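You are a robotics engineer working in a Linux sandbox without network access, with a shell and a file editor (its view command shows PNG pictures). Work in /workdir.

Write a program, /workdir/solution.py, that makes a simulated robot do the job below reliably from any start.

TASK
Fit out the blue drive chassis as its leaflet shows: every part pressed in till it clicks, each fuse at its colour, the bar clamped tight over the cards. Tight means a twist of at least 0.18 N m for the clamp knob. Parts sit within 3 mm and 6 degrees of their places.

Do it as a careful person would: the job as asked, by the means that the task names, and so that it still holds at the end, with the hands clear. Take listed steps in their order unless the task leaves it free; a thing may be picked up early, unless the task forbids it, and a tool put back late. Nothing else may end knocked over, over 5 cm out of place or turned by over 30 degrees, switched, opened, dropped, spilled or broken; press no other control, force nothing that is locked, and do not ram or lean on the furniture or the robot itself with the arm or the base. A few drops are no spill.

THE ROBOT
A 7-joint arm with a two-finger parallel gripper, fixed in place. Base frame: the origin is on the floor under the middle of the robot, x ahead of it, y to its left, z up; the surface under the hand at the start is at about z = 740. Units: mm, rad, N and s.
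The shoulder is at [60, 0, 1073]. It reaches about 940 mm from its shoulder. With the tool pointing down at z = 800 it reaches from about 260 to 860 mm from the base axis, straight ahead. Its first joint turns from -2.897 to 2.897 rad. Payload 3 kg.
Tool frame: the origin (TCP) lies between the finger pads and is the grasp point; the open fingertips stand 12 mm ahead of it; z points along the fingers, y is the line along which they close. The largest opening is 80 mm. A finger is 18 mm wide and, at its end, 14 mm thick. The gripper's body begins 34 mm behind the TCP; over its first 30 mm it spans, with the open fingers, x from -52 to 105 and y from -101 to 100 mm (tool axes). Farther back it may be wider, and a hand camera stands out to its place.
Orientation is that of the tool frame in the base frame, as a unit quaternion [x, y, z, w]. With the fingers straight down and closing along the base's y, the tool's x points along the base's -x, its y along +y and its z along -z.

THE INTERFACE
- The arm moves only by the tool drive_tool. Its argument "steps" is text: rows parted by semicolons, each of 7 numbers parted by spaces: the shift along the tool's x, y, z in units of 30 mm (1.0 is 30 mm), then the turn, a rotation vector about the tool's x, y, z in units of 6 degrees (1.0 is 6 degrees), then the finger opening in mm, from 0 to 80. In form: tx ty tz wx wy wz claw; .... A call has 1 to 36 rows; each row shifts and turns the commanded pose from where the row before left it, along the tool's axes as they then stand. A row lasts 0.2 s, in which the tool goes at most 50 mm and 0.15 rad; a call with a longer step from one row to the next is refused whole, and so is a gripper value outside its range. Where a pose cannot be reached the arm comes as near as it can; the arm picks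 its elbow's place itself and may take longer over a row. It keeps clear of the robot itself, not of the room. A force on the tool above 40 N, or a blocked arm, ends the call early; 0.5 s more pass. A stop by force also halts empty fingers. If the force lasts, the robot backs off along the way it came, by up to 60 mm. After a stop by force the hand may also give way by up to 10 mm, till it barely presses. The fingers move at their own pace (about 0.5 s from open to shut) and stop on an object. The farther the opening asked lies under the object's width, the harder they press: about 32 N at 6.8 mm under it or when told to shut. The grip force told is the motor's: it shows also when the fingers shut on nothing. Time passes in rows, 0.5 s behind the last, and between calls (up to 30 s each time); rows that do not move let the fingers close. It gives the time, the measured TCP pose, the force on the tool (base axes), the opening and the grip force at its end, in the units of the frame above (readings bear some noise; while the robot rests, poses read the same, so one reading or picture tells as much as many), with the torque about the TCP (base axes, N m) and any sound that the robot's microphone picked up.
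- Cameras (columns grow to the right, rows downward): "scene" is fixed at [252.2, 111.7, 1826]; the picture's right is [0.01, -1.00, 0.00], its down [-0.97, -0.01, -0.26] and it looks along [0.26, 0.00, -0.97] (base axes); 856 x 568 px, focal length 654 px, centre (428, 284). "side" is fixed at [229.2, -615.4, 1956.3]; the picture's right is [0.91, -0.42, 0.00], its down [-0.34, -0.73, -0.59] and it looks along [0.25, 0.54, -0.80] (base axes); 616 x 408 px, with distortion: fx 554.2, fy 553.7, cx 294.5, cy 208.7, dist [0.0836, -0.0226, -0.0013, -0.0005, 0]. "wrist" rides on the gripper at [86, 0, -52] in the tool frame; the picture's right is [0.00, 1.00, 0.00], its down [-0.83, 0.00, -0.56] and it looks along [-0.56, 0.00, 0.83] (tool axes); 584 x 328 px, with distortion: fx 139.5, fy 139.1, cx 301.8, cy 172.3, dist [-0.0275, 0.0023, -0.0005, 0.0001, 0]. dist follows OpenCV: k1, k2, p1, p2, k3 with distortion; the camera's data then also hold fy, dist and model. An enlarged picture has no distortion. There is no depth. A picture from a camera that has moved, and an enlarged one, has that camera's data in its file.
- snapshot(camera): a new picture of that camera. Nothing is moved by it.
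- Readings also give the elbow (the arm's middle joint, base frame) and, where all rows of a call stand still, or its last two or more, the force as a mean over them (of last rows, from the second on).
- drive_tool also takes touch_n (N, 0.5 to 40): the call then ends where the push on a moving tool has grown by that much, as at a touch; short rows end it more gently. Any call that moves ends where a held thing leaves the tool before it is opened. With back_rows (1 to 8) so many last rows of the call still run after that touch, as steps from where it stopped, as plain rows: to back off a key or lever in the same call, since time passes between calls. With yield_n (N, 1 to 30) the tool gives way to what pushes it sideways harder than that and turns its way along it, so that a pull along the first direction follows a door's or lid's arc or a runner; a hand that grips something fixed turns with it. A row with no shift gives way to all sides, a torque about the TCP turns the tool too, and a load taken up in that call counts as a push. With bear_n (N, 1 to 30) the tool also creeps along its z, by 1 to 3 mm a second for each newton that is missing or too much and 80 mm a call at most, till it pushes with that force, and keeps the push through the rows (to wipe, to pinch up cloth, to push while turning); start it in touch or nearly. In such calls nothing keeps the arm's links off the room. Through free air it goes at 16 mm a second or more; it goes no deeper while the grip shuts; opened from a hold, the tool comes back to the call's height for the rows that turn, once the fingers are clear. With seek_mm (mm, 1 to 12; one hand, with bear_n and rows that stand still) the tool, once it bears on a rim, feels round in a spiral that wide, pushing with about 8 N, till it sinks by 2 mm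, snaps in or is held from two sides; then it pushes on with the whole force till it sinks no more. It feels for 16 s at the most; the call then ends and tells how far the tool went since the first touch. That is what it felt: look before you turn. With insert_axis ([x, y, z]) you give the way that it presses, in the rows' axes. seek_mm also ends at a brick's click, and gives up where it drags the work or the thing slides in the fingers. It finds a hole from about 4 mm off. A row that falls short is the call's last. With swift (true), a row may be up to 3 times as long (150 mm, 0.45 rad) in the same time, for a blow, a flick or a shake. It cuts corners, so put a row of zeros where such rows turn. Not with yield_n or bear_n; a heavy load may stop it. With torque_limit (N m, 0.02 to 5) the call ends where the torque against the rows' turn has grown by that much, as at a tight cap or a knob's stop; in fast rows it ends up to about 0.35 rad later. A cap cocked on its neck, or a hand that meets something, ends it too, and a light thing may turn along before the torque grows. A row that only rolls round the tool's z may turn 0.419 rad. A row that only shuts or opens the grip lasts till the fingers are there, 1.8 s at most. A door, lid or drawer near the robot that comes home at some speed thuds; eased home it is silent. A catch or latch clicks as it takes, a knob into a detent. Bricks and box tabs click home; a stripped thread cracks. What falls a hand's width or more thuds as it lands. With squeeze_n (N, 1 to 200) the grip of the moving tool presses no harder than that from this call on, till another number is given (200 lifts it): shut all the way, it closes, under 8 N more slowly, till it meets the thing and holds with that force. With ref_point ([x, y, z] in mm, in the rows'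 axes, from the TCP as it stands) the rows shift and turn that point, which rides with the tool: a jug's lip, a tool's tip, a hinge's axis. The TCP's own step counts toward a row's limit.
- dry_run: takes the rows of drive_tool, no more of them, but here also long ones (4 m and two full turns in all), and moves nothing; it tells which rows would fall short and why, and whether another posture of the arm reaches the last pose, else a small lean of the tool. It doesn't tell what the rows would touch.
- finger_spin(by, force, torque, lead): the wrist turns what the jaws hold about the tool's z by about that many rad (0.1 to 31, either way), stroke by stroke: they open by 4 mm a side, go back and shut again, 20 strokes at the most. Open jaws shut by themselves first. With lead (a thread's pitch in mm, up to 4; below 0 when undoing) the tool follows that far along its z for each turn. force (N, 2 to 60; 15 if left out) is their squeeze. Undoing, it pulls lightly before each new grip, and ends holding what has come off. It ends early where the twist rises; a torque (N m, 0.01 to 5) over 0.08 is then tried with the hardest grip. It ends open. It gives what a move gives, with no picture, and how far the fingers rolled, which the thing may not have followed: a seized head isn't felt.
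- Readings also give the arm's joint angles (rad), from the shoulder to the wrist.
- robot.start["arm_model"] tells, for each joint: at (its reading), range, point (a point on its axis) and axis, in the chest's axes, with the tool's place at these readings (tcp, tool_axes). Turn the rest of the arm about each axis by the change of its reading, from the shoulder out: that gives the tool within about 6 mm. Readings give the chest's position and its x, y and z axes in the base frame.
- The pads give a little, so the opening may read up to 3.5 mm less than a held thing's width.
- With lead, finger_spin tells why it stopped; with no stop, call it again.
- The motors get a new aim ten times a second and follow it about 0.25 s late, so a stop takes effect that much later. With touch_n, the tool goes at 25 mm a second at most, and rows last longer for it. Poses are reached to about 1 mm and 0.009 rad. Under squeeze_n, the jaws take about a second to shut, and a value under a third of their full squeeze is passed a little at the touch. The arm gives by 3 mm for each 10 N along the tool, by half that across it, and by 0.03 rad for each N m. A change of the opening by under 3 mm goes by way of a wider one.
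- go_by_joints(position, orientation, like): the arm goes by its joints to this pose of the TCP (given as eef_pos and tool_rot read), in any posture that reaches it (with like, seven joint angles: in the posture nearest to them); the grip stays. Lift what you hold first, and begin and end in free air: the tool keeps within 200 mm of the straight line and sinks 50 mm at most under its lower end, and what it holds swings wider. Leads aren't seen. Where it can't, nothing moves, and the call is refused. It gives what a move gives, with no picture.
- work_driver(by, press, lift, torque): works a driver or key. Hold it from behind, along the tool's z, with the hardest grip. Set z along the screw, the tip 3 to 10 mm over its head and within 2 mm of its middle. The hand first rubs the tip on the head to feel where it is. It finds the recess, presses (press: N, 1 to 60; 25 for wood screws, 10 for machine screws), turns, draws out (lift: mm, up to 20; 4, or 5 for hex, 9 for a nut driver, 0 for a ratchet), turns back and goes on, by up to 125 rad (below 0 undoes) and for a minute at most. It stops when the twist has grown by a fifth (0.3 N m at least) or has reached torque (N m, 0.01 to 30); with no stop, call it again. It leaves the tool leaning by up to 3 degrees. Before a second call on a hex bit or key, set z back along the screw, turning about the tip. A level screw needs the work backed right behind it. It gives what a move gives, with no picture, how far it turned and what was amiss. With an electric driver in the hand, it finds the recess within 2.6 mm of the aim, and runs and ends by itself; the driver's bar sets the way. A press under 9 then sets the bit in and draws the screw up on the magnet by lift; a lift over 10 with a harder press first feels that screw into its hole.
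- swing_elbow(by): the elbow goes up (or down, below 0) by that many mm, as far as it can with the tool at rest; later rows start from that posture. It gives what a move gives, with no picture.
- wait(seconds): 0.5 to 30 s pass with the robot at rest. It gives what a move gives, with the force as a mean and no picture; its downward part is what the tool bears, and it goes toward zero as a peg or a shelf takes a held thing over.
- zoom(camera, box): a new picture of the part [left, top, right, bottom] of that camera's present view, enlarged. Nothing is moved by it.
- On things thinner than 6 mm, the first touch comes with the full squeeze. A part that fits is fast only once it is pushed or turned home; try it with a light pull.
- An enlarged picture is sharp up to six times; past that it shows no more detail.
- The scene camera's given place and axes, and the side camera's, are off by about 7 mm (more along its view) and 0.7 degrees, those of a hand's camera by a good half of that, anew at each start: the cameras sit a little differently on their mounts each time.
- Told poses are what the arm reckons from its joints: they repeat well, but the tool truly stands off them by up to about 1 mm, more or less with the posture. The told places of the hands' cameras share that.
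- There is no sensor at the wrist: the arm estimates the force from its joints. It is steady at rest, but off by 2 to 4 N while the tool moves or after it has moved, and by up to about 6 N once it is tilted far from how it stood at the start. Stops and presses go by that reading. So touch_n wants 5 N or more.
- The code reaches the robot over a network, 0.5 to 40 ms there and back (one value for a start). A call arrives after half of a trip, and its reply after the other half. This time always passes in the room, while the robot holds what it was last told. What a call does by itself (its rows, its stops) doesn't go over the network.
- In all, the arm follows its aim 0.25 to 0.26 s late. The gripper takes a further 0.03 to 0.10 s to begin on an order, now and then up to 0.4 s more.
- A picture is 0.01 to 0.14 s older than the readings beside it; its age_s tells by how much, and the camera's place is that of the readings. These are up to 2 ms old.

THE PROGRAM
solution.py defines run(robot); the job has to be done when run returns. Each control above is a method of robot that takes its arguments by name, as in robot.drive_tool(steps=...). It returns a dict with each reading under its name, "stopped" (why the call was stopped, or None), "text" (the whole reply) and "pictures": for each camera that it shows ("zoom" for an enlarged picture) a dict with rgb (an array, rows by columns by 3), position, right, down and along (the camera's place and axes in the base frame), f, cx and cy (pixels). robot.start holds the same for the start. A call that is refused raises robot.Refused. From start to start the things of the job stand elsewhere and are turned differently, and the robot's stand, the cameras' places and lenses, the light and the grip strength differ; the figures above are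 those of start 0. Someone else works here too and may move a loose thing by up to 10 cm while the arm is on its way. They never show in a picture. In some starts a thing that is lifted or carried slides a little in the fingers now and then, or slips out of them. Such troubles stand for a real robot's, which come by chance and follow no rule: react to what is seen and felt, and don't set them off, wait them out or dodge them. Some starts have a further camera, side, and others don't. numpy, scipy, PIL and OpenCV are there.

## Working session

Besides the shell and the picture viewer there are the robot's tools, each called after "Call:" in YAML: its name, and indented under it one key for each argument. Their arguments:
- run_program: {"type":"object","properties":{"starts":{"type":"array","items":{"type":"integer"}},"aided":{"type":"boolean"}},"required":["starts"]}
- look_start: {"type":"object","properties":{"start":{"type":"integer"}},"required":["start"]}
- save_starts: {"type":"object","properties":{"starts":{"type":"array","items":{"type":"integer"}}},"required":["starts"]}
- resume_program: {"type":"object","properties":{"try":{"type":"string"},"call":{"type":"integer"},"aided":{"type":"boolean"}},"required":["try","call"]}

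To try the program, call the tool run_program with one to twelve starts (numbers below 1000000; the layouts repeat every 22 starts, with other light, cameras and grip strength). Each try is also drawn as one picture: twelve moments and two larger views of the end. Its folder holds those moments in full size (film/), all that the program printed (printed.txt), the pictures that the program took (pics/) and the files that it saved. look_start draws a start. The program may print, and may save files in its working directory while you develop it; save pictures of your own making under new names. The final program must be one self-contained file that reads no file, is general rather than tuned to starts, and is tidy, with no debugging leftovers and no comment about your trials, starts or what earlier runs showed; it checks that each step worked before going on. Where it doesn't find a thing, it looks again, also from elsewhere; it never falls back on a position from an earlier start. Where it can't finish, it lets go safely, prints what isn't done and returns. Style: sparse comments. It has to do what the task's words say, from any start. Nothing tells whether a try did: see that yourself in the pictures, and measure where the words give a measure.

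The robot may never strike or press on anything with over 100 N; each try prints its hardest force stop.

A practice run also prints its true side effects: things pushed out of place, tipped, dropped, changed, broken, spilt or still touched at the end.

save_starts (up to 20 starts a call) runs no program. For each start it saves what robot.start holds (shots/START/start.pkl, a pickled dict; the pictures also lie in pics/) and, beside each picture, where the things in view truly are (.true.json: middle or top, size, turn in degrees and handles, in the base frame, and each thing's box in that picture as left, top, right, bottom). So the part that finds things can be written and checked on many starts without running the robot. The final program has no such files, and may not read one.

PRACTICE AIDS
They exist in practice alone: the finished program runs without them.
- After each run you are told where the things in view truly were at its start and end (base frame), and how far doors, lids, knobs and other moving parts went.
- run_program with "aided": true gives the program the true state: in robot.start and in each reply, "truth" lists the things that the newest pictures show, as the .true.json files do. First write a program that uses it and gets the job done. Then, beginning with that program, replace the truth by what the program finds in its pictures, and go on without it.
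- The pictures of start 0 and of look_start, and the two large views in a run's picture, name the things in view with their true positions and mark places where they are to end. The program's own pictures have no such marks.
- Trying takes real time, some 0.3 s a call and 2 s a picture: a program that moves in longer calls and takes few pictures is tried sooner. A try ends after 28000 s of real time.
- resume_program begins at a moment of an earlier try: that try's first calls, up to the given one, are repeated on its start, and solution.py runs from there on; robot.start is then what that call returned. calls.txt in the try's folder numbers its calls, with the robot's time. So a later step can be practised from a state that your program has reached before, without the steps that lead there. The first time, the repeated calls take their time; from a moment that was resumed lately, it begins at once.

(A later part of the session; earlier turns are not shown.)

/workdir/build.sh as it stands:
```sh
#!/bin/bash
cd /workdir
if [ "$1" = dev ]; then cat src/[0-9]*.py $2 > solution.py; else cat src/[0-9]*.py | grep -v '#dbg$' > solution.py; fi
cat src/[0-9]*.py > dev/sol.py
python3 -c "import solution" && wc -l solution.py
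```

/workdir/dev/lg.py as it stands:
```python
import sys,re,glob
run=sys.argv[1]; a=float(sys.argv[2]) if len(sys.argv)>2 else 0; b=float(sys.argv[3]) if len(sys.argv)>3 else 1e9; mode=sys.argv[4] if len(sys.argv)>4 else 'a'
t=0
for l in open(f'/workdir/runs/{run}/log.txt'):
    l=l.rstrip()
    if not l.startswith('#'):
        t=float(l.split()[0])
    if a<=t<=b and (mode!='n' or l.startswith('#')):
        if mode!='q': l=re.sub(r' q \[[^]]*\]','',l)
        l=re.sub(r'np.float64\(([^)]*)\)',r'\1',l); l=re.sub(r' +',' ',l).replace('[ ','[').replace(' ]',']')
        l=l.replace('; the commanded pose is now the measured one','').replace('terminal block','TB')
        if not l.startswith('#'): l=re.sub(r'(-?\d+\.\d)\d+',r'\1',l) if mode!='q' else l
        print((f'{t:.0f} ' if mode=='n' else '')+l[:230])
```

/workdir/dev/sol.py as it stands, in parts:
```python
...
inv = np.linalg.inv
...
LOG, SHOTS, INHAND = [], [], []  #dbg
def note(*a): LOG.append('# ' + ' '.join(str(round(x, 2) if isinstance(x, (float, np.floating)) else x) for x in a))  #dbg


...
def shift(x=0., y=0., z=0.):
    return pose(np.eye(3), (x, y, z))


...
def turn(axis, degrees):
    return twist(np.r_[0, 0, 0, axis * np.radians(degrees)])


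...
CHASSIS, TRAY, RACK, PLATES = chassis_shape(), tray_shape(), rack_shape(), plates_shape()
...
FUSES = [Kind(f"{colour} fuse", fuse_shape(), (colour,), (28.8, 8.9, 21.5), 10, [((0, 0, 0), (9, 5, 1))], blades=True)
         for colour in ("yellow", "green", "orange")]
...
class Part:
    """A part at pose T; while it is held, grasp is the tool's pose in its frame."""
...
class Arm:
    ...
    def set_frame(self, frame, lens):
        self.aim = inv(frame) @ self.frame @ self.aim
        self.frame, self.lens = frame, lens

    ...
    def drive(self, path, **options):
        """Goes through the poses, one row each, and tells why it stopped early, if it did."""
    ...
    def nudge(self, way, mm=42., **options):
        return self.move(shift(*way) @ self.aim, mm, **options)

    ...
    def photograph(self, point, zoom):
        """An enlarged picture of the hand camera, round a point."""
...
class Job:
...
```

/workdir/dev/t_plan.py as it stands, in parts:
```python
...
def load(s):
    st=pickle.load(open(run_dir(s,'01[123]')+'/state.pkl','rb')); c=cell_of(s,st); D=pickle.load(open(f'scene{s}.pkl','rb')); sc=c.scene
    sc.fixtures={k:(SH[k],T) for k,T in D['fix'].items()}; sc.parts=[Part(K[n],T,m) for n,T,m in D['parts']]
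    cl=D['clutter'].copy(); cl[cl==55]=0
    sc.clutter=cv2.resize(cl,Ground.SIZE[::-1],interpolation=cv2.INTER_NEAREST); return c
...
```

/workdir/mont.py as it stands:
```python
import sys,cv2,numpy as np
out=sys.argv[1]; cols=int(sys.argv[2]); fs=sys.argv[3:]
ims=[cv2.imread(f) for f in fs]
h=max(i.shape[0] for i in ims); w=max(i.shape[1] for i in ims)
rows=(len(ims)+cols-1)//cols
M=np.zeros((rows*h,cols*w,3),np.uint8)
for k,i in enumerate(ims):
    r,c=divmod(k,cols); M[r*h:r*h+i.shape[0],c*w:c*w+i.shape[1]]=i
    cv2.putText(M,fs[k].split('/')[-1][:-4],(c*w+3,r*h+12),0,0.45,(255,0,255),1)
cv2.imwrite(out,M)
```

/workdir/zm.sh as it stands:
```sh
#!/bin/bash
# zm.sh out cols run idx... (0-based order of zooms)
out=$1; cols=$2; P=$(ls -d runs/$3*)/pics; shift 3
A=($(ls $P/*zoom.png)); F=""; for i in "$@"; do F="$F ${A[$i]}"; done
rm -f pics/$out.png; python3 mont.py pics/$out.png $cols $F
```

Call:
run_program:
  starts: [57,58,60,61]

```text
start 57: the program ran to its end; ended at 1380 s after 889 calls; force stops 0; side effects: none; picture: runs/024_start57/film.png
truly, at the start (base frame, mm): retaining bar middle [379.0, 462.0, 756.0], turned -50.0 degrees; main card middle [250.0, 756.0, 788.0], turned -64.0 degrees; axis card middle [225.0, 807.0, 788.0], turned -64.0 degrees; axis card middle [277.0, 699.0, 788.0], turned -64.0 degrees; axis card middle [238.0, 780.0, 788.0], turned -64.0 degrees; axis card middle [264.0, 726.0, 788.0], turned -64.0 degrees; yellow fuse middle [601.0, 332.0, 763.0], turned -45.0 degrees; green fuse middle [634.0, 300.0, 763.0], turned -45.0 degrees; orange fuse middle [569.0, 365.0, 763.0], turned -45.0 degrees; relay middle [372.0, 382.0, 758.0], turned 147.0 degrees; relay middle [656.0, 226.0, 758.0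], turned 118.0 degrees; terminal block middle [790.0, 346.0, 754.0], turned -90.0 degrees; terminal block middle [519.0, 308.0, 754.0], turned 148.0 degrees; terminal block middle [489.0, 355.0, 754.0], turned 126.0 degrees; terminal block middle [800.0, 386.0, 746.0], turned -57.0 degrees; clamp knob middle [74.0, 619.0, 748.0], turned -62.0 degrees
truly, at the end (base frame, mm): retaining bar middle [514.0, 619.0, 844.0], turned 135.0 degrees; main card middle [467.0, 664.0, 797.0], turned -45.0 degrees; axis card middle [559.0, 572.0, 797.0], turned -45.0 degrees; axis card middle [492.0, 640.0, 797.0], turned -45.0 degrees; axis card middle [537.0, 595.0, 798.0], turned -45.0 degrees; axis card middle [514.0, 617.0, 797.0], turned -45.0 degrees; yellow fuse middle [355.0, 638.0, 770.0], turned -45.0 degrees; green fuse middle [374.0, 619.0, 769.0], turned 135.0 degrees; orange fuse middle [393.0, 600.0, 769.0], turned -45.0 degrees; relay middle [451.0, 541.0, 772.0], turned -45.0 degrees; relay middle [420.0, 573.0, 772.0], turned -45.0 degrees; terminal block middle [515.0, 477.0, 768.0], turned -44.0 degrees; terminal block middle [477.0, 515.0, 768.0], turned 135.0 degrees; terminal block middle [496.0, 496.0, 768.0], turned 135.0 degrees; terminal block middle [535.0, 458.0, 768.0], turned 135.0 degrees; clamp knob middle [592.0, 540.0, 856.0], turned -53.0 degrees
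At 619 s the fingers did not get hold of the terminal block.
The chassis is fitted out.
cpu 131 MB 930

start 58: the program ran to its end; ended at 1860 s after 1214 calls; force stops 0; side effects: none; picture: runs/024_start58/film.png
truly, at the start (base frame, mm): retaining bar middle [540.0, 41.0, 756.0], turned -94.0 degrees; main card middle [677.0, 334.0, 788.0], turned -81.0 degrees; axis card middle [668.0, 390.0, 788.0], turned -81.0 degrees; axis card middle [686.0, 272.0, 788.0], turned -81.0 degrees; axis card middle [672.0, 361.0, 788.0], turned -81.0 degrees; axis card middle [682.0, 301.0, 788.0], turned -81.0 degrees; yellow fuse middle [610.0, -190.0, 763.0], turned -90.0 degrees; green fuse middle [523.0, -324.0, 744.0], turned 125.0 degrees; orange fuse middle [486.0, -95.0, 744.0], turned 127.0 degrees; relay middle [732.0, -98.0, 760.0], turned 90.0 degrees; relay middle [494.0, -192.0, 758.0], turned 107.0 degrees; terminal block middle [479.0, -71.0, 754.0], turned -101.0 degrees; terminal block middle [419.0, -203.0, 754.0], turned 108.0 degrees; terminal block middle [848.0, -187.0, 754.0], turned 8.0 degrees; terminal block middle [642.0, -90.0, 754.0], turned -70.0 degrees; clamp knob middle [493.0, 240.0, 748.0], turned -140.0 degrees
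truly, at the end (base frame, mm): retaining bar middle [750.0, 75.0, 844.0], turned -90.0 degrees; main card middle [751.0, 139.0, 798.0], turned -90.0 degrees; axis card middle [751.0, 9.0, 797.0], turned -90.0 degrees; axis card middle [750.0, 73.0, 797.0], turned -90.0 degrees; axis card middle [750.0, 41.0, 798.0], turned -90.0 degrees; axis card middle [750.0, 104.0, 798.0], turned -90.0 degrees; yellow fuse middle [653.0, 200.0, 769.0], turned -90.0 degrees; green fuse middle [652.0, 173.0, 770.0], turned -90.0 degrees; orange fuse middle [653.0, 146.0, 769.0], turned 90.0 degrees; relay middle [652.0, 64.0, 772.0], turned 90.0 degrees; relay middle [653.0, 108.0, 772.0], turned 90.0 degrees; terminal block middle [652.0, 27.0, 768.0], turned 91.0 degrees; terminal block middle [652.0, -27.0, 768.0], turned 89.0 degrees; terminal block middle [652.0, 0.0, 768.0], turned 90.0 degrees; terminal block middle [652.0, -54.0, 768.0], turned 90.0 degrees; clamp knob middle [750.0, -37.0, 856.0], turned -109.0 degrees
At 394 s the green fuse did not sit in the fingers as expected.
At 548 s the orange fuse slipped out of the fingers.
At 862 s the fingers did not get hold of the terminal block.
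At 884 s the fingers did not get hold of the terminal block.
At 964 s the bar slipped out of the fingers.
The chassis is fitted out.
cpu 165 MB 993

start 60: the program ran to its end; ended at 1521 s after 953 calls; force stops 0; side effects: none; picture: runs/024_start60/film.png
truly, at the start (base frame, mm): retaining bar middle [533.0, 119.0, 756.0], turned -91.0 degrees; main card middle [643.0, 385.0, 788.0], turned -81.0 degrees; axis card middle [633.0, 442.0, 788.0], turned -81.0 degrees; axis card middle [653.0, 323.0, 788.0], turned -81.0 degrees; axis card middle [638.0, 412.0, 788.0], turned -81.0 degrees; axis card middle [648.0, 353.0, 788.0], turned -81.0 degrees; yellow fuse middle [610.0, -140.0, 763.0], turned -90.0 degrees; green fuse middle [578.0, -265.0, 744.0], turned -95.0 degrees; orange fuse middle [610.0, -94.0, 763.0], turned -90.0 degrees; relay middle [522.0, -193.0, 758.0], turned -87.0 degrees; relay middle [823.0, -230.0, 754.0], turned -115.0 degrees; terminal block middle [472.0, 112.0, 754.0], turned 85.0 degrees; terminal block middle [496.0, -99.0, 754.0], turned -57.0 degrees; terminal block middle [795.0, -271.0, 746.0], turned -178.0 degrees; terminal block middle [483.0, -14.0, 754.0], turned 175.0 degrees; clamp knob middle [813.0, 399.0, 748.0], turned 15.0 degrees
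truly, at the end (base frame, mm): retaining bar middle [750.0, 125.0, 844.0], turned 90.0 degrees; main card middle [751.0, 189.0, 798.0], turned -90.0 degrees; axis card middle [750.0, 155.0, 797.0], turned -90.0 degrees; axis card middle [750.0, 59.0, 798.0], turned -90.0 degrees; axis card middle [750.0, 123.0, 797.0], turned -90.0 degrees; axis card middle [751.0, 91.0, 797.0], turned -90.0 degrees; yellow fuse middle [652.0, 250.0, 770.0], turned -90.0 degrees; green fuse middle [652.0, 223.0, 770.0], turned 90.0 degrees; orange fuse middle [652.0, 196.0, 770.0], turned -90.0 degrees; relay middle [652.0, 159.0, 771.0], turned 90.0 degrees; relay middle [653.0, 114.0, 772.0], turned 90.0 degrees; terminal block middle [652.0, 77.0, 768.0], turned -90.0 degrees; terminal block middle [652.0, 23.0, 768.0], turned -90.0 degrees; terminal block middle [652.0, -4.0, 768.0], turned -90.0 degrees; terminal block middle [652.0, 50.0, 768.0], turned 89.0 degrees; clamp knob middle [750.0, 13.0, 856.0], turned -62.0 degrees
At 1206 s the knob is no longer where it was.
The chassis is fitted out.
cpu 153 MB 960

start 61: the program ran to its end; ended at 1387 s after 896 calls; force stops 4, the hardest at 44 N; side effects: none; picture: runs/024_start61/film.png
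truly, at the start (base frame, mm): retaining bar middle [564.0, 55.0, 756.0], turned -86.0 degrees; main card middle [623.0, 345.0, 788.0], turned -88.0 degrees; axis card middle [620.0, 402.0, 788.0], turned -88.0 degrees; axis card middle [625.0, 282.0, 788.0], turned -88.0 degrees; axis card middle [622.0, 372.0, 788.0], turned -88.0 degrees; axis card middle [624.0, 312.0, 788.0], turned -88.0 degrees; yellow fuse middle [610.0, -190.0, 763.0], turned -90.0 degrees; green fuse middle [553.0, -317.0, 744.0], turned -155.0 degrees; orange fuse middle [586.0, -145.0, 764.0], turned 90.0 degrees; relay middle [426.0, -217.0, 758.0], turned -103.0 degrees; relay middle [843.0, -228.0, 754.0], turned -94.0 degrees; terminal block middle [648.0, -95.0, 754.0], turned -56.0 degrees; terminal block middle [807.0, -92.0, 754.0], turned -163.0 degrees; terminal block middle [547.0, -217.0, 754.0], turned 124.0 degrees; terminal block middle [479.0, 67.0, 754.0], turned -136.0 degrees; clamp knob middle [747.0, 300.0, 748.0], turned 79.0 degrees
truly, at the end (base frame, mm): retaining bar middle [523.0, 81.0, 744.0], turned -84.0 degrees; main card middle [750.0, 139.0, 798.0], turned -90.0 degrees; axis card middle [751.0, 41.0, 797.0], turned -90.0 degrees; axis card middle [750.0, 73.0, 797.0], turned -90.0 degrees; axis card middle [750.0, 8.0, 798.0], turned -90.0 degrees; axis card middle [750.0, 105.0, 798.0], turned -90.0 degrees; yellow fuse middle [653.0, 200.0, 770.0], turned 90.0 degrees; green fuse middle [653.0, 173.0, 770.0], turned 90.0 degrees; orange fuse middle [675.0, 54.0, 796.0], turned -22.0 degrees; relay middle [653.0, 108.0, 771.0], turned -90.0 degrees; relay middle [466.0, -105.0, 758.0], turned -90.0 degrees; terminal block middle [652.0, -117.0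, 746.0], turned -72.0 degrees; terminal block middle [807.0, -92.0, 754.0], turned -163.0 degrees; terminal block middle [547.0, -217.0, 754.0], turned 124.0 degrees; terminal block middle [479.0, 67.0, 754.0], turned -136.0 degrees; clamp knob middle [747.0, 300.0, 748.0], turned 79.0 degrees
At 395 s the fingers did not get hold of the green fuse.
At 494 s the orange fuse is no longer where it was.
At 529 s the orange fuse would not come free.
At 562 s the orange fuse would not come free.
At 586 s the orange fuse slipped out of the fingers.
At 770 s the fingers did not get hold of the relay.
At 797 s the fingers did not get hold of the relay.
At 822 s the fingers did not get hold of the relay.
At 929 s the relay did not go in.
At 1025 s the relay did not go in.
At 1108 s the relay did not go in.
At 1198 s the relay did not go in.
At 1282 s the relay did not go in.
At 1374 s the relay did not go in.
Stopped: the arm keeps meeting something that it has not seen.
Not fitted: orange fuse, relay, terminal block, terminal block, terminal block, terminal block, bar, knob, knob.
cpu 188 MB 933
```

View /workdir/runs/024_start61/film.png

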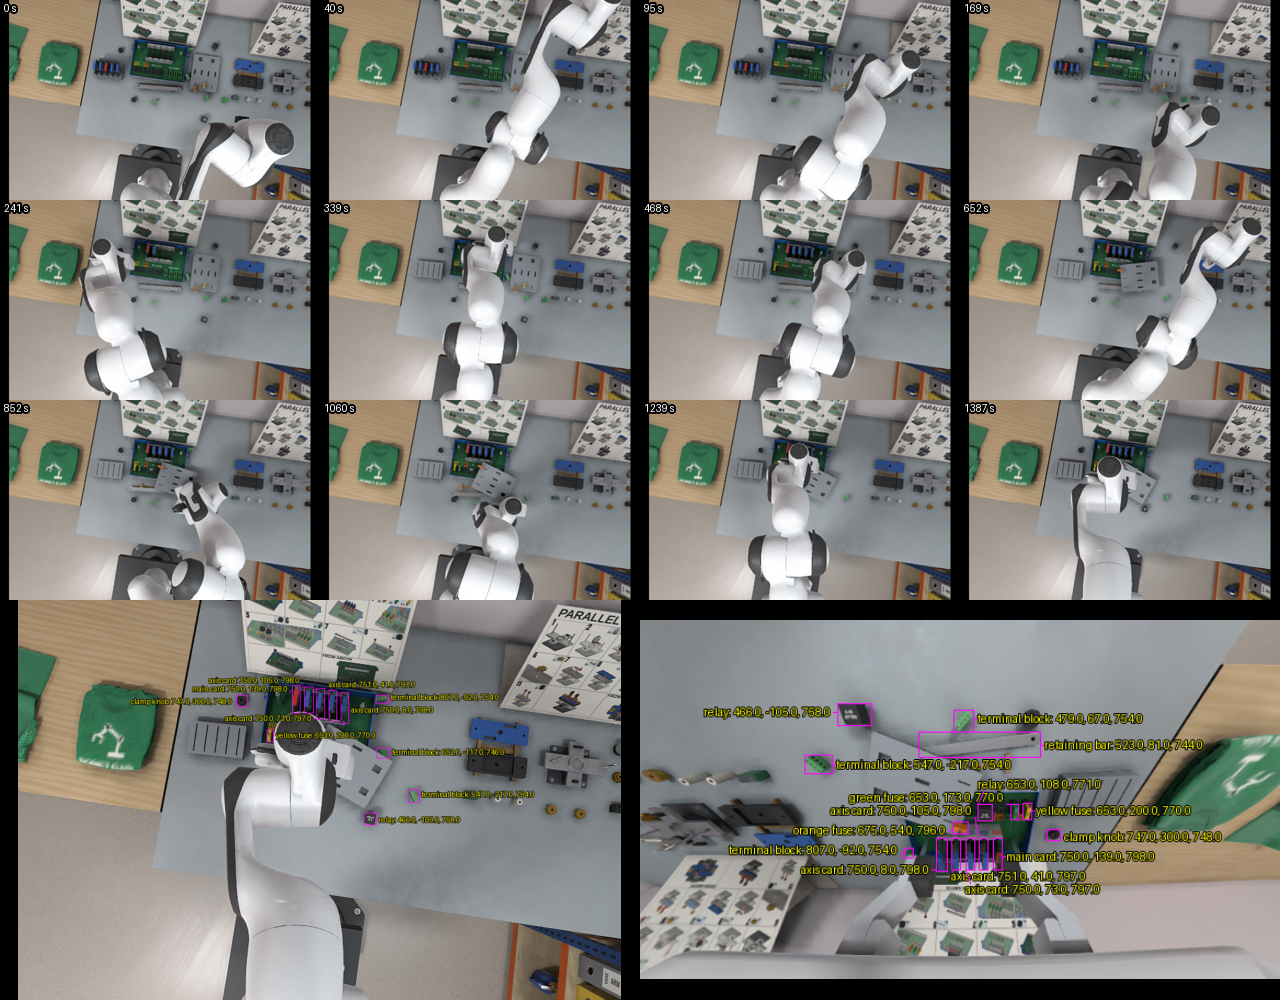

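```bash
cd /workdir; python3 dev/lg.py 024_start61 0 830 n | cut -c1-220 | grep -v -E "^[0-9]+ # (view|chassis|spots)" | tail -130
```

```text
287 # in hand 58 axis card [-0.03 -0.08 0.08 -0.04 0.18 0.03] merit 0.79 moved 0.3
298 # pushed to 1.18 False
300 # sought to -0.32 True
303 # DONE axis card 75.64
303 # plan axis card [-87. 298.21 80.86] cost 0.51 home True tilt 0.0 opening 24.57 [-0. 0. -3.15]
310 # sight 59 axis card [0.04 -0.4 0.01 -0.1 0.09 0.06] 143 0.88
318 # in hand 60 axis card [-0.03 0.13 -0.38 -0.34 0.96 0.24] merit 0.76 moved 1.76
318 # deliver 0.02 True [41.5 -64. 99.] 0.0 1.18
322 # in hand 61 axis card [-0.02 0.07 0.04 -0.3 0.23 0.01] merit 0.74 moved 0.59
330 # pushed to 3.95 False
339 # sought to 0.56 True
341 # DONE axis card 79.6
341 # plan yellow fuse [-98.89 -265.03 28.18] cost 0.03 home True tilt 0.46 opening 20.9 [-0. 0. -5.75]
352 # sight 62 yellow fuse [-0.54 -1.74 -0.05 -0.08 -0.03 0.23] 77 0.91
358 # in hand 63 yellow fuse [0.02 -0.08 -0.13 0.06 0.13 -0.02] merit 0.71 moved 0.21
358 # deliver 0.0 True [-56.5 125. 45.4] 0.0 0.35
366 # in hand 64 yellow fuse [-0.03 0.18 1.19 -0.01 -0.29 0.04] merit 0.73 moved 1.28
374 # pushed to -0.06 False
381 # pressed -0.38 True
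382 # DONE yellow fuse 82.34
382 # plan green fuse [-160.14 -394.27 4.72] cost 46.24 home False tilt 9.29 opening 55.07 [-5.68 9.15 -15.75]
390 # sight 65 green fuse [-0.02 0. -1.01 0. -0.57 0.02] 144 0.81
395 # TROUBLE the fingers did not get hold of the green fuse
402 # examine [-160.14 -394.27 4.72] [('green fuse', 0.78, 0.18)] [66, 68, 67]
402 # found green fuse [-151.98 -400.77 3.98] up [-0. -1. -0.03] yaw 83.29 merit 0.78
402 # plan green fuse [-151.98 -400.77 3.98] cost 41.14 home False tilt 10.22 opening 43.5 [1.91 -10.83 -15.75]
406 # sight 69 green fuse [0.5 0.04 -0.75 0.37 0.38 -0.22] 131 0.85
411 # in hand 70 green fuse [0.38 -0.51 1.02 -0.2 -1.69 0.11] merit 0.82 moved 1.55
411 # deliver 31.61 False [-230. -179.25 4.45] 90.0 11.59
417 # in hand 71 green fuse [0.08 -0.18 -0.02 -0.13 -0.31 0.03] merit 0.81 moved 0.22
435 # confirm green fuse [-230.53 -190.12 3.88] 0.81
435 # found green fuse [-232.39 -189.87 4.78] up [0.01 -1. 0.01] yaw 0.31 merit 0.81
435 # plan green fuse [-232.39 -189.87 4.78] cost 22.57 home False tilt 44.45 opening 40.8 [-0. -11.31 -5.09]
441 # sight 75 green fuse [0.84 0.01 0.42 0.11 -0.08 0.02] 98 0.85
446 # in hand 76 green fuse [0.33 0.2 0.27 -0.11 -0.24 0.09] merit 0.74 moved 0.49
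446 # deliver 11.3 False [-23.82 -243.88 39.22] 4.94 39.62
451 # in hand 77 green fuse [0.2 -0.01 0.1 -0.1 0.06 0.06] merit 0.82 moved 0.28
451 # tray 0.73 [0.6 1.84 -0.32 0.07 0.07 -0.05]
463 # confirm green fuse [-23.14 -242.46 28.02] 0.57
463 # examine [-23.14 -242.46 28.02] [('green fuse', 0.81, 0.33)] [78, 80, 79]
463 # found green fuse [-23.47 -241.8 28.06] up [-0. -0.01 1.] yaw 1.0 merit 0.81
463 # plan green fuse [-23.47 -241.8 28.06] cost 0.12 home True tilt 4.99 opening 20.9 [-0.61 0. -3.78]
468 # sight 81 green fuse [-0.02 -0.55 0.03 -0.03 -0.09 -0.08] 77 0.95
473 # in hand 82 green fuse [-0.03 0.12 -0.24 -0.08 -0.69 0.03] merit 0.76 moved 0.53
473 # deliver -0.09 True [-56.5 98. 45.4] 0.0 4.26
477 # in hand 83 green fuse [0.04 0.05 -0.48 -0.06 0.51 0.04] merit 0.75 moved 0.66
481 # pushed to 0.92 True
484 # DONE green fuse 91.32
484 # plan orange fuse [-122.6 -220.45 28.68] cost 0.15 home True tilt 4.5 opening 20.9 [0.61 0. -3.78]
494 # sight 84 orange fuse [0.16 3.92 -0.03 -0.18 -0.01 -0.22] 77 0.97
494 # TROUBLE the orange fuse is no longer where it was
501 # confirm orange fuse [-122.6 -220.45 28.68] 0.02
501 # examine [-122.6 -220.45 28.68] [('orange fuse', 0.88, 0.33)] [85, 87, 86]
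501 # found orange fuse [-122.05 -217. 28.94] up [0. 0.01 1.] yaw -0.51 merit 0.88
501 # plan orange fuse [-122.05 -217. 28.94] cost 0.11 home True tilt 5.15 opening 20.9 [-0.61 0. -3.78]
510 # sight 88 orange fuse [-0.42 -1.02 -0.01 -0.14 -0.06 -0.3] 83 0.96
515 # in hand 89 orange fuse [0.01 0.16 0.07 -0.13 0.26 0.05] merit 0.75 moved 0.28
515 # tray 0.17 [3.65 2.95 -0.11 -0.01 0.05 0.02]
515 # stuck None 4.3
525 # in hand 90 orange fuse [0.03 0.03 -0.02 -0.15 -0.14 0.03] merit 0.75 moved 0.12
525 # tray 0.18 [-0.03 0.34 -0.03 -0. -0.01 -0.01]
525 # stuck None 3.3
529 # TROUBLE the orange fuse would not come free
535 # confirm orange fuse [-122.54 -218.48 29.86] 0.94
535 # found orange fuse [-122.02 -218.15 29.19] up [-0.01 0.01 1.] yaw -0.82 merit 0.94
535 # plan orange fuse [-122.02 -218.15 29.19] cost 2.51 home True tilt 9.44 opening 20.9 [0.06 0. 0.43]
543 # sight 94 orange fuse [-0.22 1.64 0.04 -0.16 0.13 0.13] 77 0.89
548 # in hand 95 orange fuse [-0.04 0.13 0.33 -0.06 0.73 0.03] merit 0.72 moved 0.66
548 # tray 0.09 [-0.35 -3.5 0.17 0. 0.01 0.02]
548 # stuck None 3.0
558 # in hand 96 orange fuse [-0.08 -0.03 1.21 0.04 -0.21 -0.01] merit 0.77 moved 1.27
558 # tray 0.12 [-0.02 -2.72 -0.04 0. -0. -0.01]
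558 # stuck None 2.9
562 # TROUBLE the orange fuse would not come free
572 # confirm orange fuse [-122.48 -217.67 29.1] 0.91
572 # found orange fuse [-122.26 -216.18 29.2] up [-0.01 0. 1.] yaw -0.45 merit 0.91
572 # plan orange fuse [-122.26 -216.18 29.2] cost 2.42 home True tilt 10.54 opening 20.9 [-0.06 0. 0.43]
577 # sight 100 orange fuse [0.17 -0.94 0.05 0.18 -0.21 -0.05] 83 0.92
583 # in hand 101 orange fuse [0.06 0.13 -0.36 -0.05 0.35 0.02] merit 0.8 moved 0.5
583 # tray 0.31 [3.53 3.2 0.18 0.03 0.01 -0.12]
583 # deliver 1.46 True [-56.5 71. 45.4] 0.0 9.68
586 # TROUBLE the orange fuse slipped out of the fingers
593 # confirm orange fuse [-68.39 33.12 43.78] -0.3
593 # examine [-68.39 33.12 43.78] [('orange fuse', -0.29, 0.36)] [102, 104, 103]
604 # examine [-53.39 -17.88 52.18] [('orange fuse', 0.08, 0.22)] [102, 103, 104]
604 # examine [-62.39 -2.88 55.15] [('orange fuse', 0.07, 0.14)] [102, 103, 104]
609 # examine [-26.39 69.12 17.7] [('orange fuse', -0.14, 0.03)] [109, 104, 103]
609 # examine [-50.39 -35.88 47.56] [('orange fuse', 0.11, 0.1)] [102, 103, 104]
609 # examine [-56.5 71. 34.65] [('orange fuse', 0.08, 0.49)] [109, 102, 104]
648 # examine [3. -460. 17.14] [('orange fuse', -0.01, 0.39)] [121, 123, 122]
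654 # examine [3. -520. 19.87] [('orange fuse', -0.05, 0.33)] [124, 123, 125]
662 # examine [-54. -13. 37.58] [('orange fuse', 0.11, 0.25)] [126, 128, 127]
662 # examine [6. -502. 12.94] [('orange fuse', 0.02, 0.47)] [124, 122, 123]
662 # examine [6. -484. 12.75] [('orange fuse', 0.08, 0.46)] [121, 122, 123]
662 # examine [-54. -31. 29.74] [('orange fuse', 0.05, 0.17)] [126, 127, 128]
670 # examine [-56.5 33. 36.] [('orange fuse', -0.33, 0.36)] [129, 128, 127]
670 # plan relay [-282.88 -291.61 22.16] cost 0.02 home True tilt 0.34 opening 39.8 [-0. 0. -1.]
678 # sight 130 relay [0.05 0.4 -0.15 0.06 0.41 0.43] 130 0.98
684 # in hand 131 relay [-0.23 -0.01 -0.38 0.08 -0.11 -0.08] merit 0.81 moved 0.52
684 # deliver 0.0 True [-56.5 33. 49.] 0.0 0.22
688 # in hand 132 relay [0.05 -0.07 -0.18 0.08 -0.45 -0.07] merit 0.83 moved 0.37
693 # pushed to 3.82 False
700 # sought to 0.14 True
702 # DONE relay 129.55
708 # examine [-56.5 -12. 36.] [('orange fuse', -0.16, 0.39)] [133, 134, 135]
708 # plan relay [139.69 -304.21 14.04] cost 35.24 home False tilt 14.86 opening 39.8 [0. 2.31 -19.83]
719 # sight 136 relay [0.96 -0.04 -0.55 -0.01 -0.01 -0.12] 140 0.89
725 # in hand 137 relay [0.09 0.02 0.59 -0.1 1.95 0.01] merit 0.86 moved 1.26
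725 # deliver 32.01 False [-228.74 -193.5 13.9] 90.0 12.92
737 # in hand 138 relay [0.18 -0.01 -0.06 -0.09 -0.15 0.02] merit 0.87 moved 0.24
752 # confirm relay [-240.05 -200.17 13.5] 0.74
752 # found relay [-240.11 -199. 13.53] up [-0.01 1. -0.01] yaw 120.12 merit 0.74
758 # examine [-56.5 -12. 36.] [('orange fuse', 0.15, 0.03)] [142, 144, 143]
758 # plan relay [-240.11 -199. 13.53] cost 16.9 home False tilt 45.63 opening 39.8 [0. 2.83 -1.69]
764 # sight 145 relay [-0.58 -0. 0.61 -0.03 0.05 0.29] 112 0.94
770 # TROUBLE the fingers did not get hold of the relay
776 # examine [-240.11 -199. 13.53] [('relay', 0.77, 0.17)] [146, 147, 148]
776 # found relay [-239.65 -199.09 13.53] up [0.01 -1. -0.01] yaw -59.68 merit 0.77
784 # examine [-56.5 -12. 36.] [('orange fuse', -0.09, 0.08)] [149, 151, 150]
784 # plan relay [-239.65 -199.09 13.53] cost 18.63 home False tilt 45.83 opening 39.8 [-0. -2.12 -16.54]
790 # sight 152 relay [0.57 -0.03 0.36 0.06 0.18 0.16] 155 0.87
797 # TROUBLE the fingers did not get hold of the relay
803 # examine [-239.65 -199.09 13.53] [('relay', 0.77, 0.19)] [153, 155, 154]
803 # found relay [-239.51 -198.95 13.16] up [0.01 -1. -0.01] yaw -59.67 merit 0.77
810 # examine [-56.5 -12. 36.] [('orange fuse', -0.07, 0.06)] [156, 158, 157]
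810 # plan relay [-239.51 -198.95 13.16] cost 18.49 home False tilt 50.44 opening 39.8 [-0. -13.2 -9.72]
816 # sight 159 relay [0.37 -0.06 0.05 -0.04 0.2 0.2] 112 0.93
822 # TROUBLE the fingers did not get hold of the relay
828 # examine [-239.51 -198.95 13.16] [('relay', 0.76, 0.17)] [160, 162, 161]
828 # found relay [-239.62 -199.18 13.37] up [0.01 -1. -0.01] yaw -59.69 merit 0.76
```

```bash
cd /workdir; cat dev/v_a.py; ./zm.sh a 3 024_start61 84 85 86 87 89 90 95 101 102 2>&1 | tail -2; python3 dev/lg.py 024_start61 500 590 a | cut -c1-190
```

```text
from off import *
import sys
st,P=load_run('/workdir/runs/'+sys.argv[1])
ims=[cv2.resize(P[int(n)].rgb[...,::-1],None,fx=1.3,fy=1.3,interpolation=cv2.INTER_CUBIC) for n in sys.argv[2].split(',')]
ims=[(255*(im/255.)**.75).astype(np.uint8) for im in ims]
tile(ims,2,'/workdir/pics/a.png')
500.6 [-73.6 -175.6 168.8] tilt [-0.1 0.0] yaw 150.2 err [-0.4 0.5 -0.2] F [-1.0, 1.9, 0.5] Tz -0.2 w 80.0 0.0
501.4 [-73.7 -175.6 168.8] tilt [-0.1 0.0] yaw 150.2 err [-0.3 0.3 -0.1] F [-0.8, 1.5, 0.0] Tz -0.2 w 80.0 0.0 out of reach, approached as far as the arm can: row 1
# confirm orange fuse [-122.6 -220.45 28.68] 0.02
# examine [-122.6 -220.45 28.68] [('orange fuse', 0.88, 0.33)] [85, 87, 86]
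# found orange fuse [-122.05 -217. 28.94] up [0. 0.01 1.] yaw -0.51 merit 0.88
# plan orange fuse [-122.05 -217. 28.94] cost 0.11 home True tilt 5.15 opening 20.9 [-0.61 0. -3.78]
509.9 [-122.7 -217.8 69.6] tilt [0.0 -5.1] yaw -0.5 err [-0.1 -0.6 -0.0] F [0.3, 1.6, 0.9] Tz -0.0 w 20.7 0.0
# sight 88 orange fuse [-0.42 -1.02 -0.01 -0.14 -0.06 -0.3] 83 0.96
510.7 [-122.5 -218.4 55.9] tilt [0.0 -5.1] yaw -0.5 err [0.5 -0.2 0.3] F [-0.6, 2.1, 0.0] Tz -0.2 w 20.7 0.1
512.0 [-122.0 -218.4 36.5] tilt [0.2 -5.1] yaw -0.4 err [1.0 -0.3 0.6] F [-0.6, 1.0, 0.3] Tz -0.1 w 20.7 0.1
513.1 [-122.0 -218.5 36.5] tilt [0.2 -5.1] yaw -0.4 err [1.0 -0.4 0.6] F [-0.6, 0.3, 0.4] Tz -0.1 w 8.2 38.5
514.5 [-122.7 -217.9 58.1] tilt [0.3 -4.9] yaw -0.5 err [0.3 0.1 0.2] F [-0.5, 2.2, -4.3] Tz -0.2 w 8.2 38.8
515.4 [-122.4 -218. 58.4] tilt [0.2 -5.2] yaw -0.4 err [0.6 0.0 0.5] F [-0.7, 1.2, -3.9] Tz -0.2 w 8.2 38.0
# in hand 89 orange fuse [0.01 0.16 0.07 -0.13 0.26 0.05] merit 0.75 moved 0.28
# tray 0.17 [3.65 2.95 -0.11 -0.01 0.05 0.02]
# stuck None 4.3
517.4 [-121.7 -218.5 37.5] tilt [-0.0 -5.5] yaw -0.5 err [0.3 -0. 1.] F [-1.8, 1.9, -2.2] Tz -0.0 w 8.2 38.2
522.7 [-122.0 -217.9 41.5] tilt [-0.2 -5.2] yaw -0.8 err [-0.0 0.6 0.4] F [-0.4, 0.7, -2.7] Tz -0.2 w 8.2 37.5
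523.9 [-123.3 -217.8 58.4] tilt [-0.1 -5.2] yaw -0.6 err [-0.2 0.2 0.5] F [-1.1, 2.0, -3.3] Tz -0.2 w 8.2 37.8
524.8 [-123.4 -217.8 58.9] tilt [-0.1 -5.7] yaw -0.6 err [-0.3 0.2 1.0] F [-0.7, 1.3, -2.9] Tz -0.1 w 8.2 37.7
# in hand 90 orange fuse [0.03 0.03 -0.02 -0.15 -0.14 0.03] merit 0.75 moved 0.12
# tray 0.18 [-0.03 0.34 -0.03 -0. -0.01 -0.01]
# stuck None 3.3
526.7 [-122.1 -218.7 37.5] tilt [-0.1 -5.7] yaw -0.6 err [-0.1 -0.2 1.] F [-1.6, 1.7, -1.9] Tz -0.1 w 8.2 37.4
527.6 [-121.5 -219. 36.3] tilt [0.2 -5.1] yaw -0.7 err [0.5 -0.5 -0.2] F [-0.6, 0.6, 0.0] Tz -0.0 w 11.3 0.0
529.1 [-121.7 -219.3 61.6] tilt [0.2 -5.1] yaw -0.7 err [0.2 -0.6 -0.1] F [-0.8, 0.9, 0.0] Tz -0.3 w 11.3 0.0
# TROUBLE the orange fuse would not come free
531.1 [-28.3 -219.0 205.9] tilt [-0.2 0.2] yaw 0.3 err [0.1 0.3 -0.6] F [0.2, 2.1, -0.1] Tz 0.0 w 80.0 0.0
532.9 [-143.2 -157.6 170.0] tilt [-0.2 0.1] yaw 0.3 err [-0.0 -0.4 -0.2] F [-1.6, 1.6, -0.6] Tz -0.2 w 80.0 0.0
534.9 [-108.4 -283.6 170.4] tilt [-0.1 0.3] yaw 30.2 err [0.4 -0.1 0.1] F [-1.2, 1.2, -0.1] Tz -0.0 w 80.0 0.1
# confirm orange fuse [-122.54 -218.48 29.86] 0.94
# found orange fuse [-122.02 -218.15 29.19] up [-0.01 0.01 1.] yaw -0.82 merit 0.94
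# plan orange fuse [-122.02 -218.15 29.19] cost 2.51 home True tilt 9.44 opening 20.9 [0.06 0. 0.43]
542.2 [-121.8 -218.4 70.6] tilt [0.3 -9.3] yaw 179.2 err [-0.0 -0.0 0.0] F [-0.3, 2.4, 0.2] Tz -0.1 w 20.7 0.2
543.0 [-121.8 -218.4 70.6] tilt [0.3 -9.3] yaw 179.2 err [-0.0 -0.0 0.0] F [-0.6, 1.9, 0.2] Tz -0.1 w 20.7 0.1 out of reach, approached as far as the arm can: row 1
# sight 94 orange fuse [-0.22 1.64 0.04 -0.16 0.13 0.13] 77 0.89
543.8 [-122.1 -217.2 57.1] tilt [0.0 -9.3] yaw 179.6 err [-0.1 -0.4 0.4] F [0.1, 1.8, -0.2] Tz -0.2 w 20.7 0.1
545.1 [-122.0 -217. 40.5] tilt [0.0 -9.2] yaw 179.5 err [-0. -0.4 0.1] F [0.4, 0.5, 0.9] Tz -0.1 w 20.7 0.1
546.2 [-122.0 -217.1 40.8] tilt [0.0 -9.3] yaw 179.4 err [-0. -0.5 0.4] F [-0.3, 0.1, 0.5] Tz -0.1 w 8.2 37.9
547.6 [-122.6 -216.8 62.0] tilt [0.2 -9.0] yaw 179.6 err [-0.6 -0.2 -0.3] F [-1.7, 1.9, -3.4] Tz -0.3 w 8.2 37.9
548.5 [-122.6 -216.8 62.5] tilt [0.2 -9.2] yaw 179.6 err [-0.6 -0.2 0.1] F [-1.5, 1.3, -2.5] Tz -0.2 w 8.2 38.1
# in hand 95 orange fuse [-0.04 0.13 0.33 -0.06 0.73 0.03] merit 0.72 moved 0.66
# tray 0.09 [-0.35 -3.5 0.17 0. 0.01 0.02]
# stuck None 3.0
550.4 [-122.0 -217.1 40.9] tilt [-0.1 -9.6] yaw 179.6 err [-0. -0. 0.1] F [-0.8, 1.0, -1.1] Tz -0.1 w 8.2 38.0
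555.7 [-122.9 -216.8 46.1] tilt [-0.2 -9.7] yaw 179.4 err [-0.9 0.3 0.7] F [0.3, 1.6, -2.2] Tz -0.4 w 8.2 38.2
556.9 [-122.7 -216.8 61.9] tilt [0.2 -9.2] yaw 179.4 err [-0.7 -0.2 -0.4] F [-1.1, 2.2, -3.9] Tz -0.2 w 8.2 38.0
557.8 [-122.9 -216.8 62.6] tilt [0.1 -9.4] yaw 179.4 err [-0.9 -0.2 0.2] F [-0.6, 2.0, -2.4] Tz -0.2 w 8.2 37.7
# in hand 96 orange fuse [-0.08 -0.03 1.21 0.04 -0.21 -0.01] merit 0.77 moved 1.27
# tray 0.12 [-0.02 -2.72 -0.04 0. -0. -0.01]
# stuck None 2.9
559.7 [-122.5 -217.6 42.2] tilt [0.0 -9.4] yaw 179.5 err [-0.5 -0.5 1.4] F [-1.4, 0.5, 1.2] Tz -0.0 w 8.2 37.5
561.0 [-122.5 -217.5 42.5] tilt [-0.0 -9.4] yaw 179.5 err [-0.5 -0.4 1.7] F [0.9, 0.6, 0.9] Tz -0.0 w 12.1 0.1
562.3 [-121.9 -217.3 59.0] tilt [0.2 -9.1] yaw 179.4 err [0.0 -0.1 -0.4] F [-0.1, 1.7, 0.5] Tz -0.2 w 12.1 0.1
# TROUBLE the orange fuse would not come free
564.5 [-189.6 -173.5 205.8] tilt [-0.2 0.3] yaw 150.2 err [0.5 -0.1 -0.0] F [0.5, 1.5, -0.5] Tz -0.0 w 80.0 0.1
565.4 [-189.6 -173.6 205.9] tilt [-0.2 0.3] yaw 150.2 err [0.3 -0.1 0.0] F [0.7, 1.4, 0.5] Tz -0.0 w 80.0 0.1 out of reach, approached as far as the arm can: row 1
567.1 [-134.6 -280.7 168.8] tilt [0.0 0.1] yaw 150.3 err [0.4 0.3 -0.6] F [0.1, 1.5, 0.5] Tz -0.2 w 80.0 0.1
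567.9 [-134.5 -280.7 168.8] tilt [0.0 0.1] yaw 150.3 err [0.4 0.2 -0.4] F [0.3, 2.0, 0.2] Tz -0.2 w 80.0 0.0 out of reach, approached as far as the arm can: row 1
571.4 [-185.6 -205.3 169.5] tilt [0.1 0.1] yaw 60.2 err [0.2 -0.3 0.0] F [-0.5, -0.8, -0.1] Tz -0.1 w 80.0 0.1
572.2 [-185.6 -205.3 169.4] tilt [0.1 0.1] yaw 60.2 err [0.1 -0.2 -0.0] F [-0.4, -0.5, 0.3] Tz -0.1 w 80.0 0.1 out of reach, approached as far as the arm can: row 1
# confirm orange fuse [-122.48 -217.67 29.1] 0.91
# found orange fuse [-122.26 -216.18 29.2] up [-0.01 0. 1.] yaw -0.45 merit 0.91
# plan orange fuse [-122.26 -216.18 29.2] cost 2.42 home True tilt 10.54 opening 20.9 [-0.06 0. 0.43]
576.9 [-122.7 -216.2 70.5] tilt [0.3 10.8] yaw -0.4 err [-0.5 0.0 -0.0] F [-0.5, 0.3, -0.6] Tz -0.1 w 21.1 0.0
# sight 100 orange fuse [0.17 -0.94 0.05 0.18 -0.21 -0.05] 83 0.92
577.7 [-121.3 -216.9 56.4] tilt [0.3 10.8] yaw -0.4 err [0.6 0.2 -0.1] F [-0.3, 1.8, 0.2] Tz -0.0 w 21.1 0.1
578.4 [-122.6 -217.1 56.4] tilt [0.5 10.3] yaw -0.4 err [-0.1 0.2 -0.2] F [-0.7, 1.3, -0.3] Tz -0.0 w 21.1 0.0
579.7 [-122.3 -217.2 40.3] tilt [0.5 10.3] yaw -0.4 err [0.1 0.0 -0.1] F [0.0, 2.7, 0.2] Tz -0.1 w 21.1 0.1
580.8 [-122.4 -217.4 40.4] tilt [0.5 10.3] yaw -0.4 err [0.0 -0.1 -0.0] F [0.3, 0.2, 0.2] Tz -0.1 w 8.2 38.1
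582.2 [-122.2 -217.2 62.2] tilt [0.2 10.4] yaw -0.3 err [0.2 0.0 -0.2] F [-0.7, 1.4, -2.1] Tz -0.2 w 8.2 38.3
583.1 [-122.3 -217.2 62.6] tilt [0.1 10.2] yaw -0.3 err [0.1 0.0 0.1] F [-0.5, 0.6, -2.7] Tz -0.1 w 8.2 38.2
# in hand 101 orange fuse [0.06 0.13 -0.36 -0.05 0.35 0.02] merit 0.8 moved 0.5
# tray 0.31 [3.53 3.2 0.18 0.03 0.01 -0.12]
# deliver 1.46 True [-56.5 71. 45.4] 0.0 9.68
585.9 [-68.8 32.9 83.5] tilt [0.1 9.7] yaw 0.3 err [-11.8 -37.9 16.0] F [-1.5, 5.8, -1.4] Tz 0.0 w 0.0 27.7 stopped in row 11: the held thing left the tool
# TROUBLE the orange fuse slipped out of the fingers
587.7 [26.2 26.2 221.3] tilt [-0.2 -0.3] yaw -0.6 err [0.6 -5.9 0.8] F [-0.5, 0.8, -0.7] Tz -0.2 w 79.6 0.1
588.8 [25.1 32.1 220.5] tilt [-0.2 0.0] yaw 0.2 err [-0.4 -0.0 0.0] F [-0.4, 1.7, 0.3] Tz -0.1 w 79.6 0.1
```

View /workdir/pics/a.png

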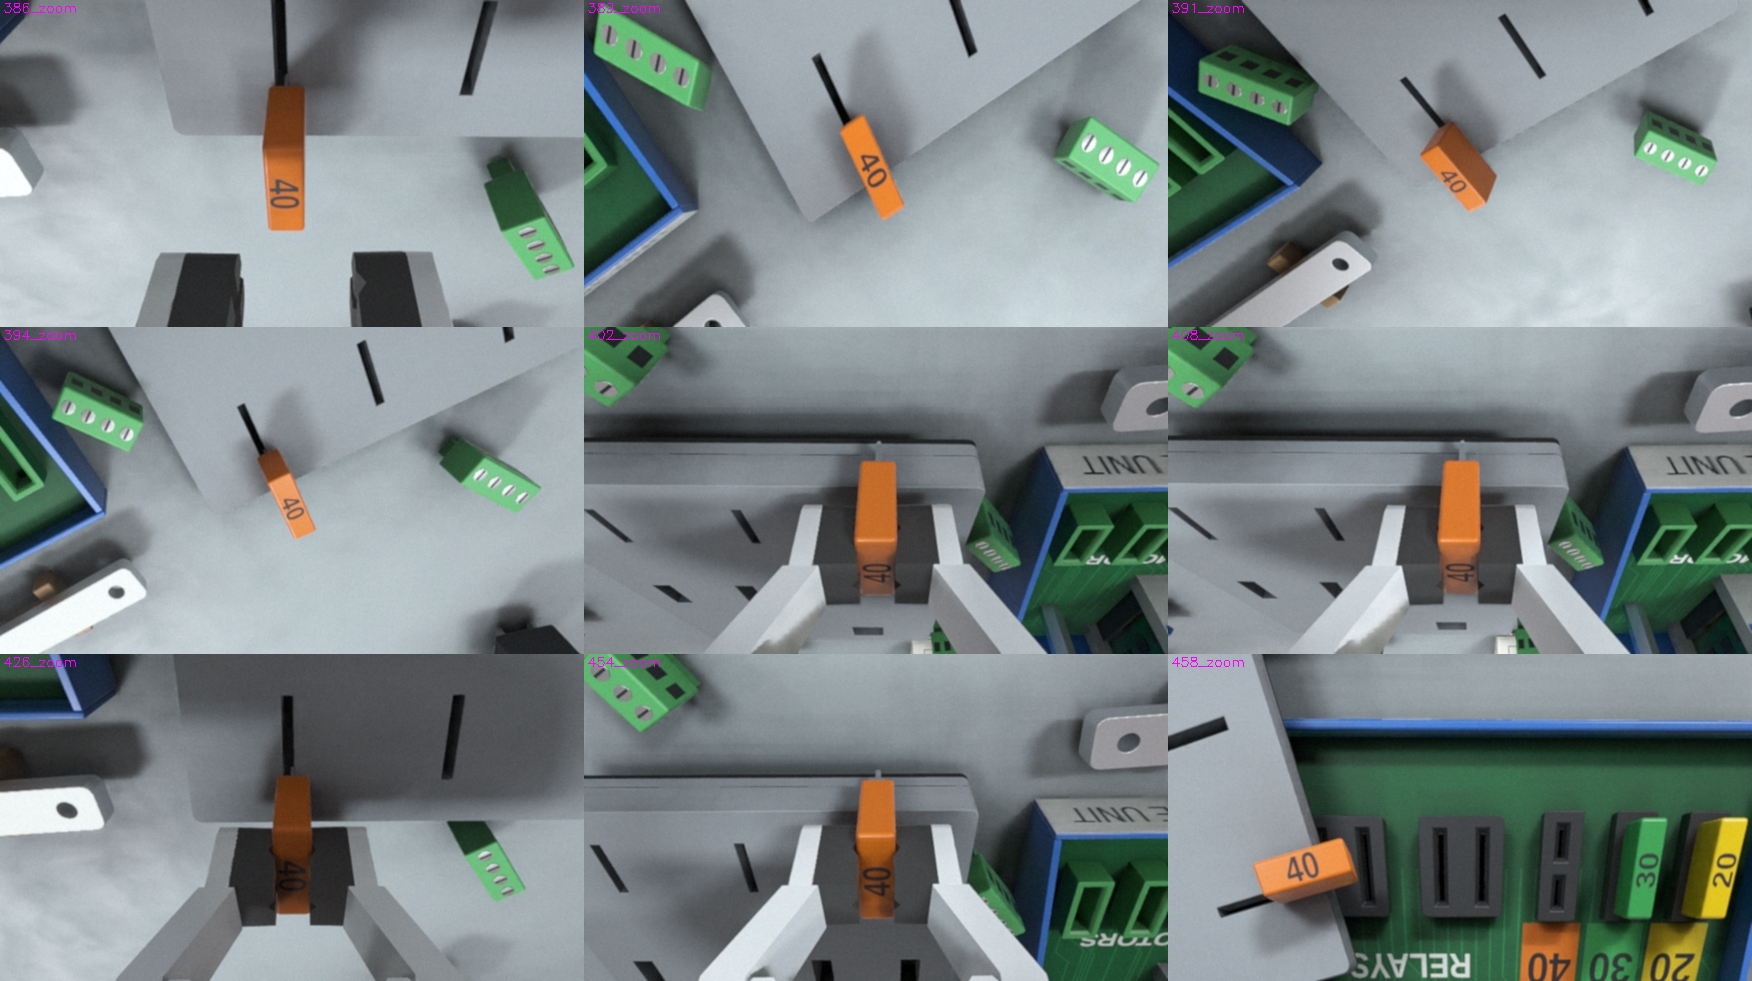

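```bash
cd /workdir; grep -E " 51[0-5]\.[0-9] s" runs/024_start61/calls.txt; cat > dev/x_rock.py <<'EOF'


def run(robot):
    st = pickle.load(open('/workdir/runs/024_start61/state.pkl', 'rb'))
    now = robot.start
    robot.start = pickle.load(open('/workdir/shots/17/start.pkl', 'rb'))
    job = Job(robot); arm, sc = job.arm, job.scene
    arm.reading = now; arm.aim = arm.tool; arm.opening = 0
    arm.set_frame(st['frame'], st['lens'])
    sc.clutter[:] = 0
    sc.fixtures['tray'] = (TRAY, shift(-27, -262.6, -.3))
    part = Part(FUSES[2], shift(-122.5, -218.3, 28.94 + 10.75) @ turn(Z, -.5))
    sc.parts.append(part)
    part.grasp = inv(part.T) @ arm.tool
    job.cell.load, job.hand.origin = part, arm.tool
    try:
        start = arm.aim
        foot = part.T @ shift(14.4, 0, -21.5)
        for angle in range(5, 51, 5):
            T = foot @ turn(Y, angle) @ inv(foot) @ start
            st = arm.drive([T] * 3)
            note(angle, arm.reading["ft_torque"], st)
            if angle % 10 == 0: arm.photograph(part.middle, 2.6)
            if st: break
        arm.nudge(15 * Z, 3)
        arm.drive([arm.aim] * 3)
        arm.photograph(part.middle, 2)
    except Exception: traceback.print_exc()
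    print("\n".join(l[:150] for l in LOG))
EOF
./build.sh dev dev/x_rock.py
```

```text
358 510.7 s drive_tool
359 512.0 s drive_tool
360 513.1 s drive_tool
361 514.5 s drive_tool
362 515.4 s drive_tool
363 515.4 s zoom
2519 solution.py
```

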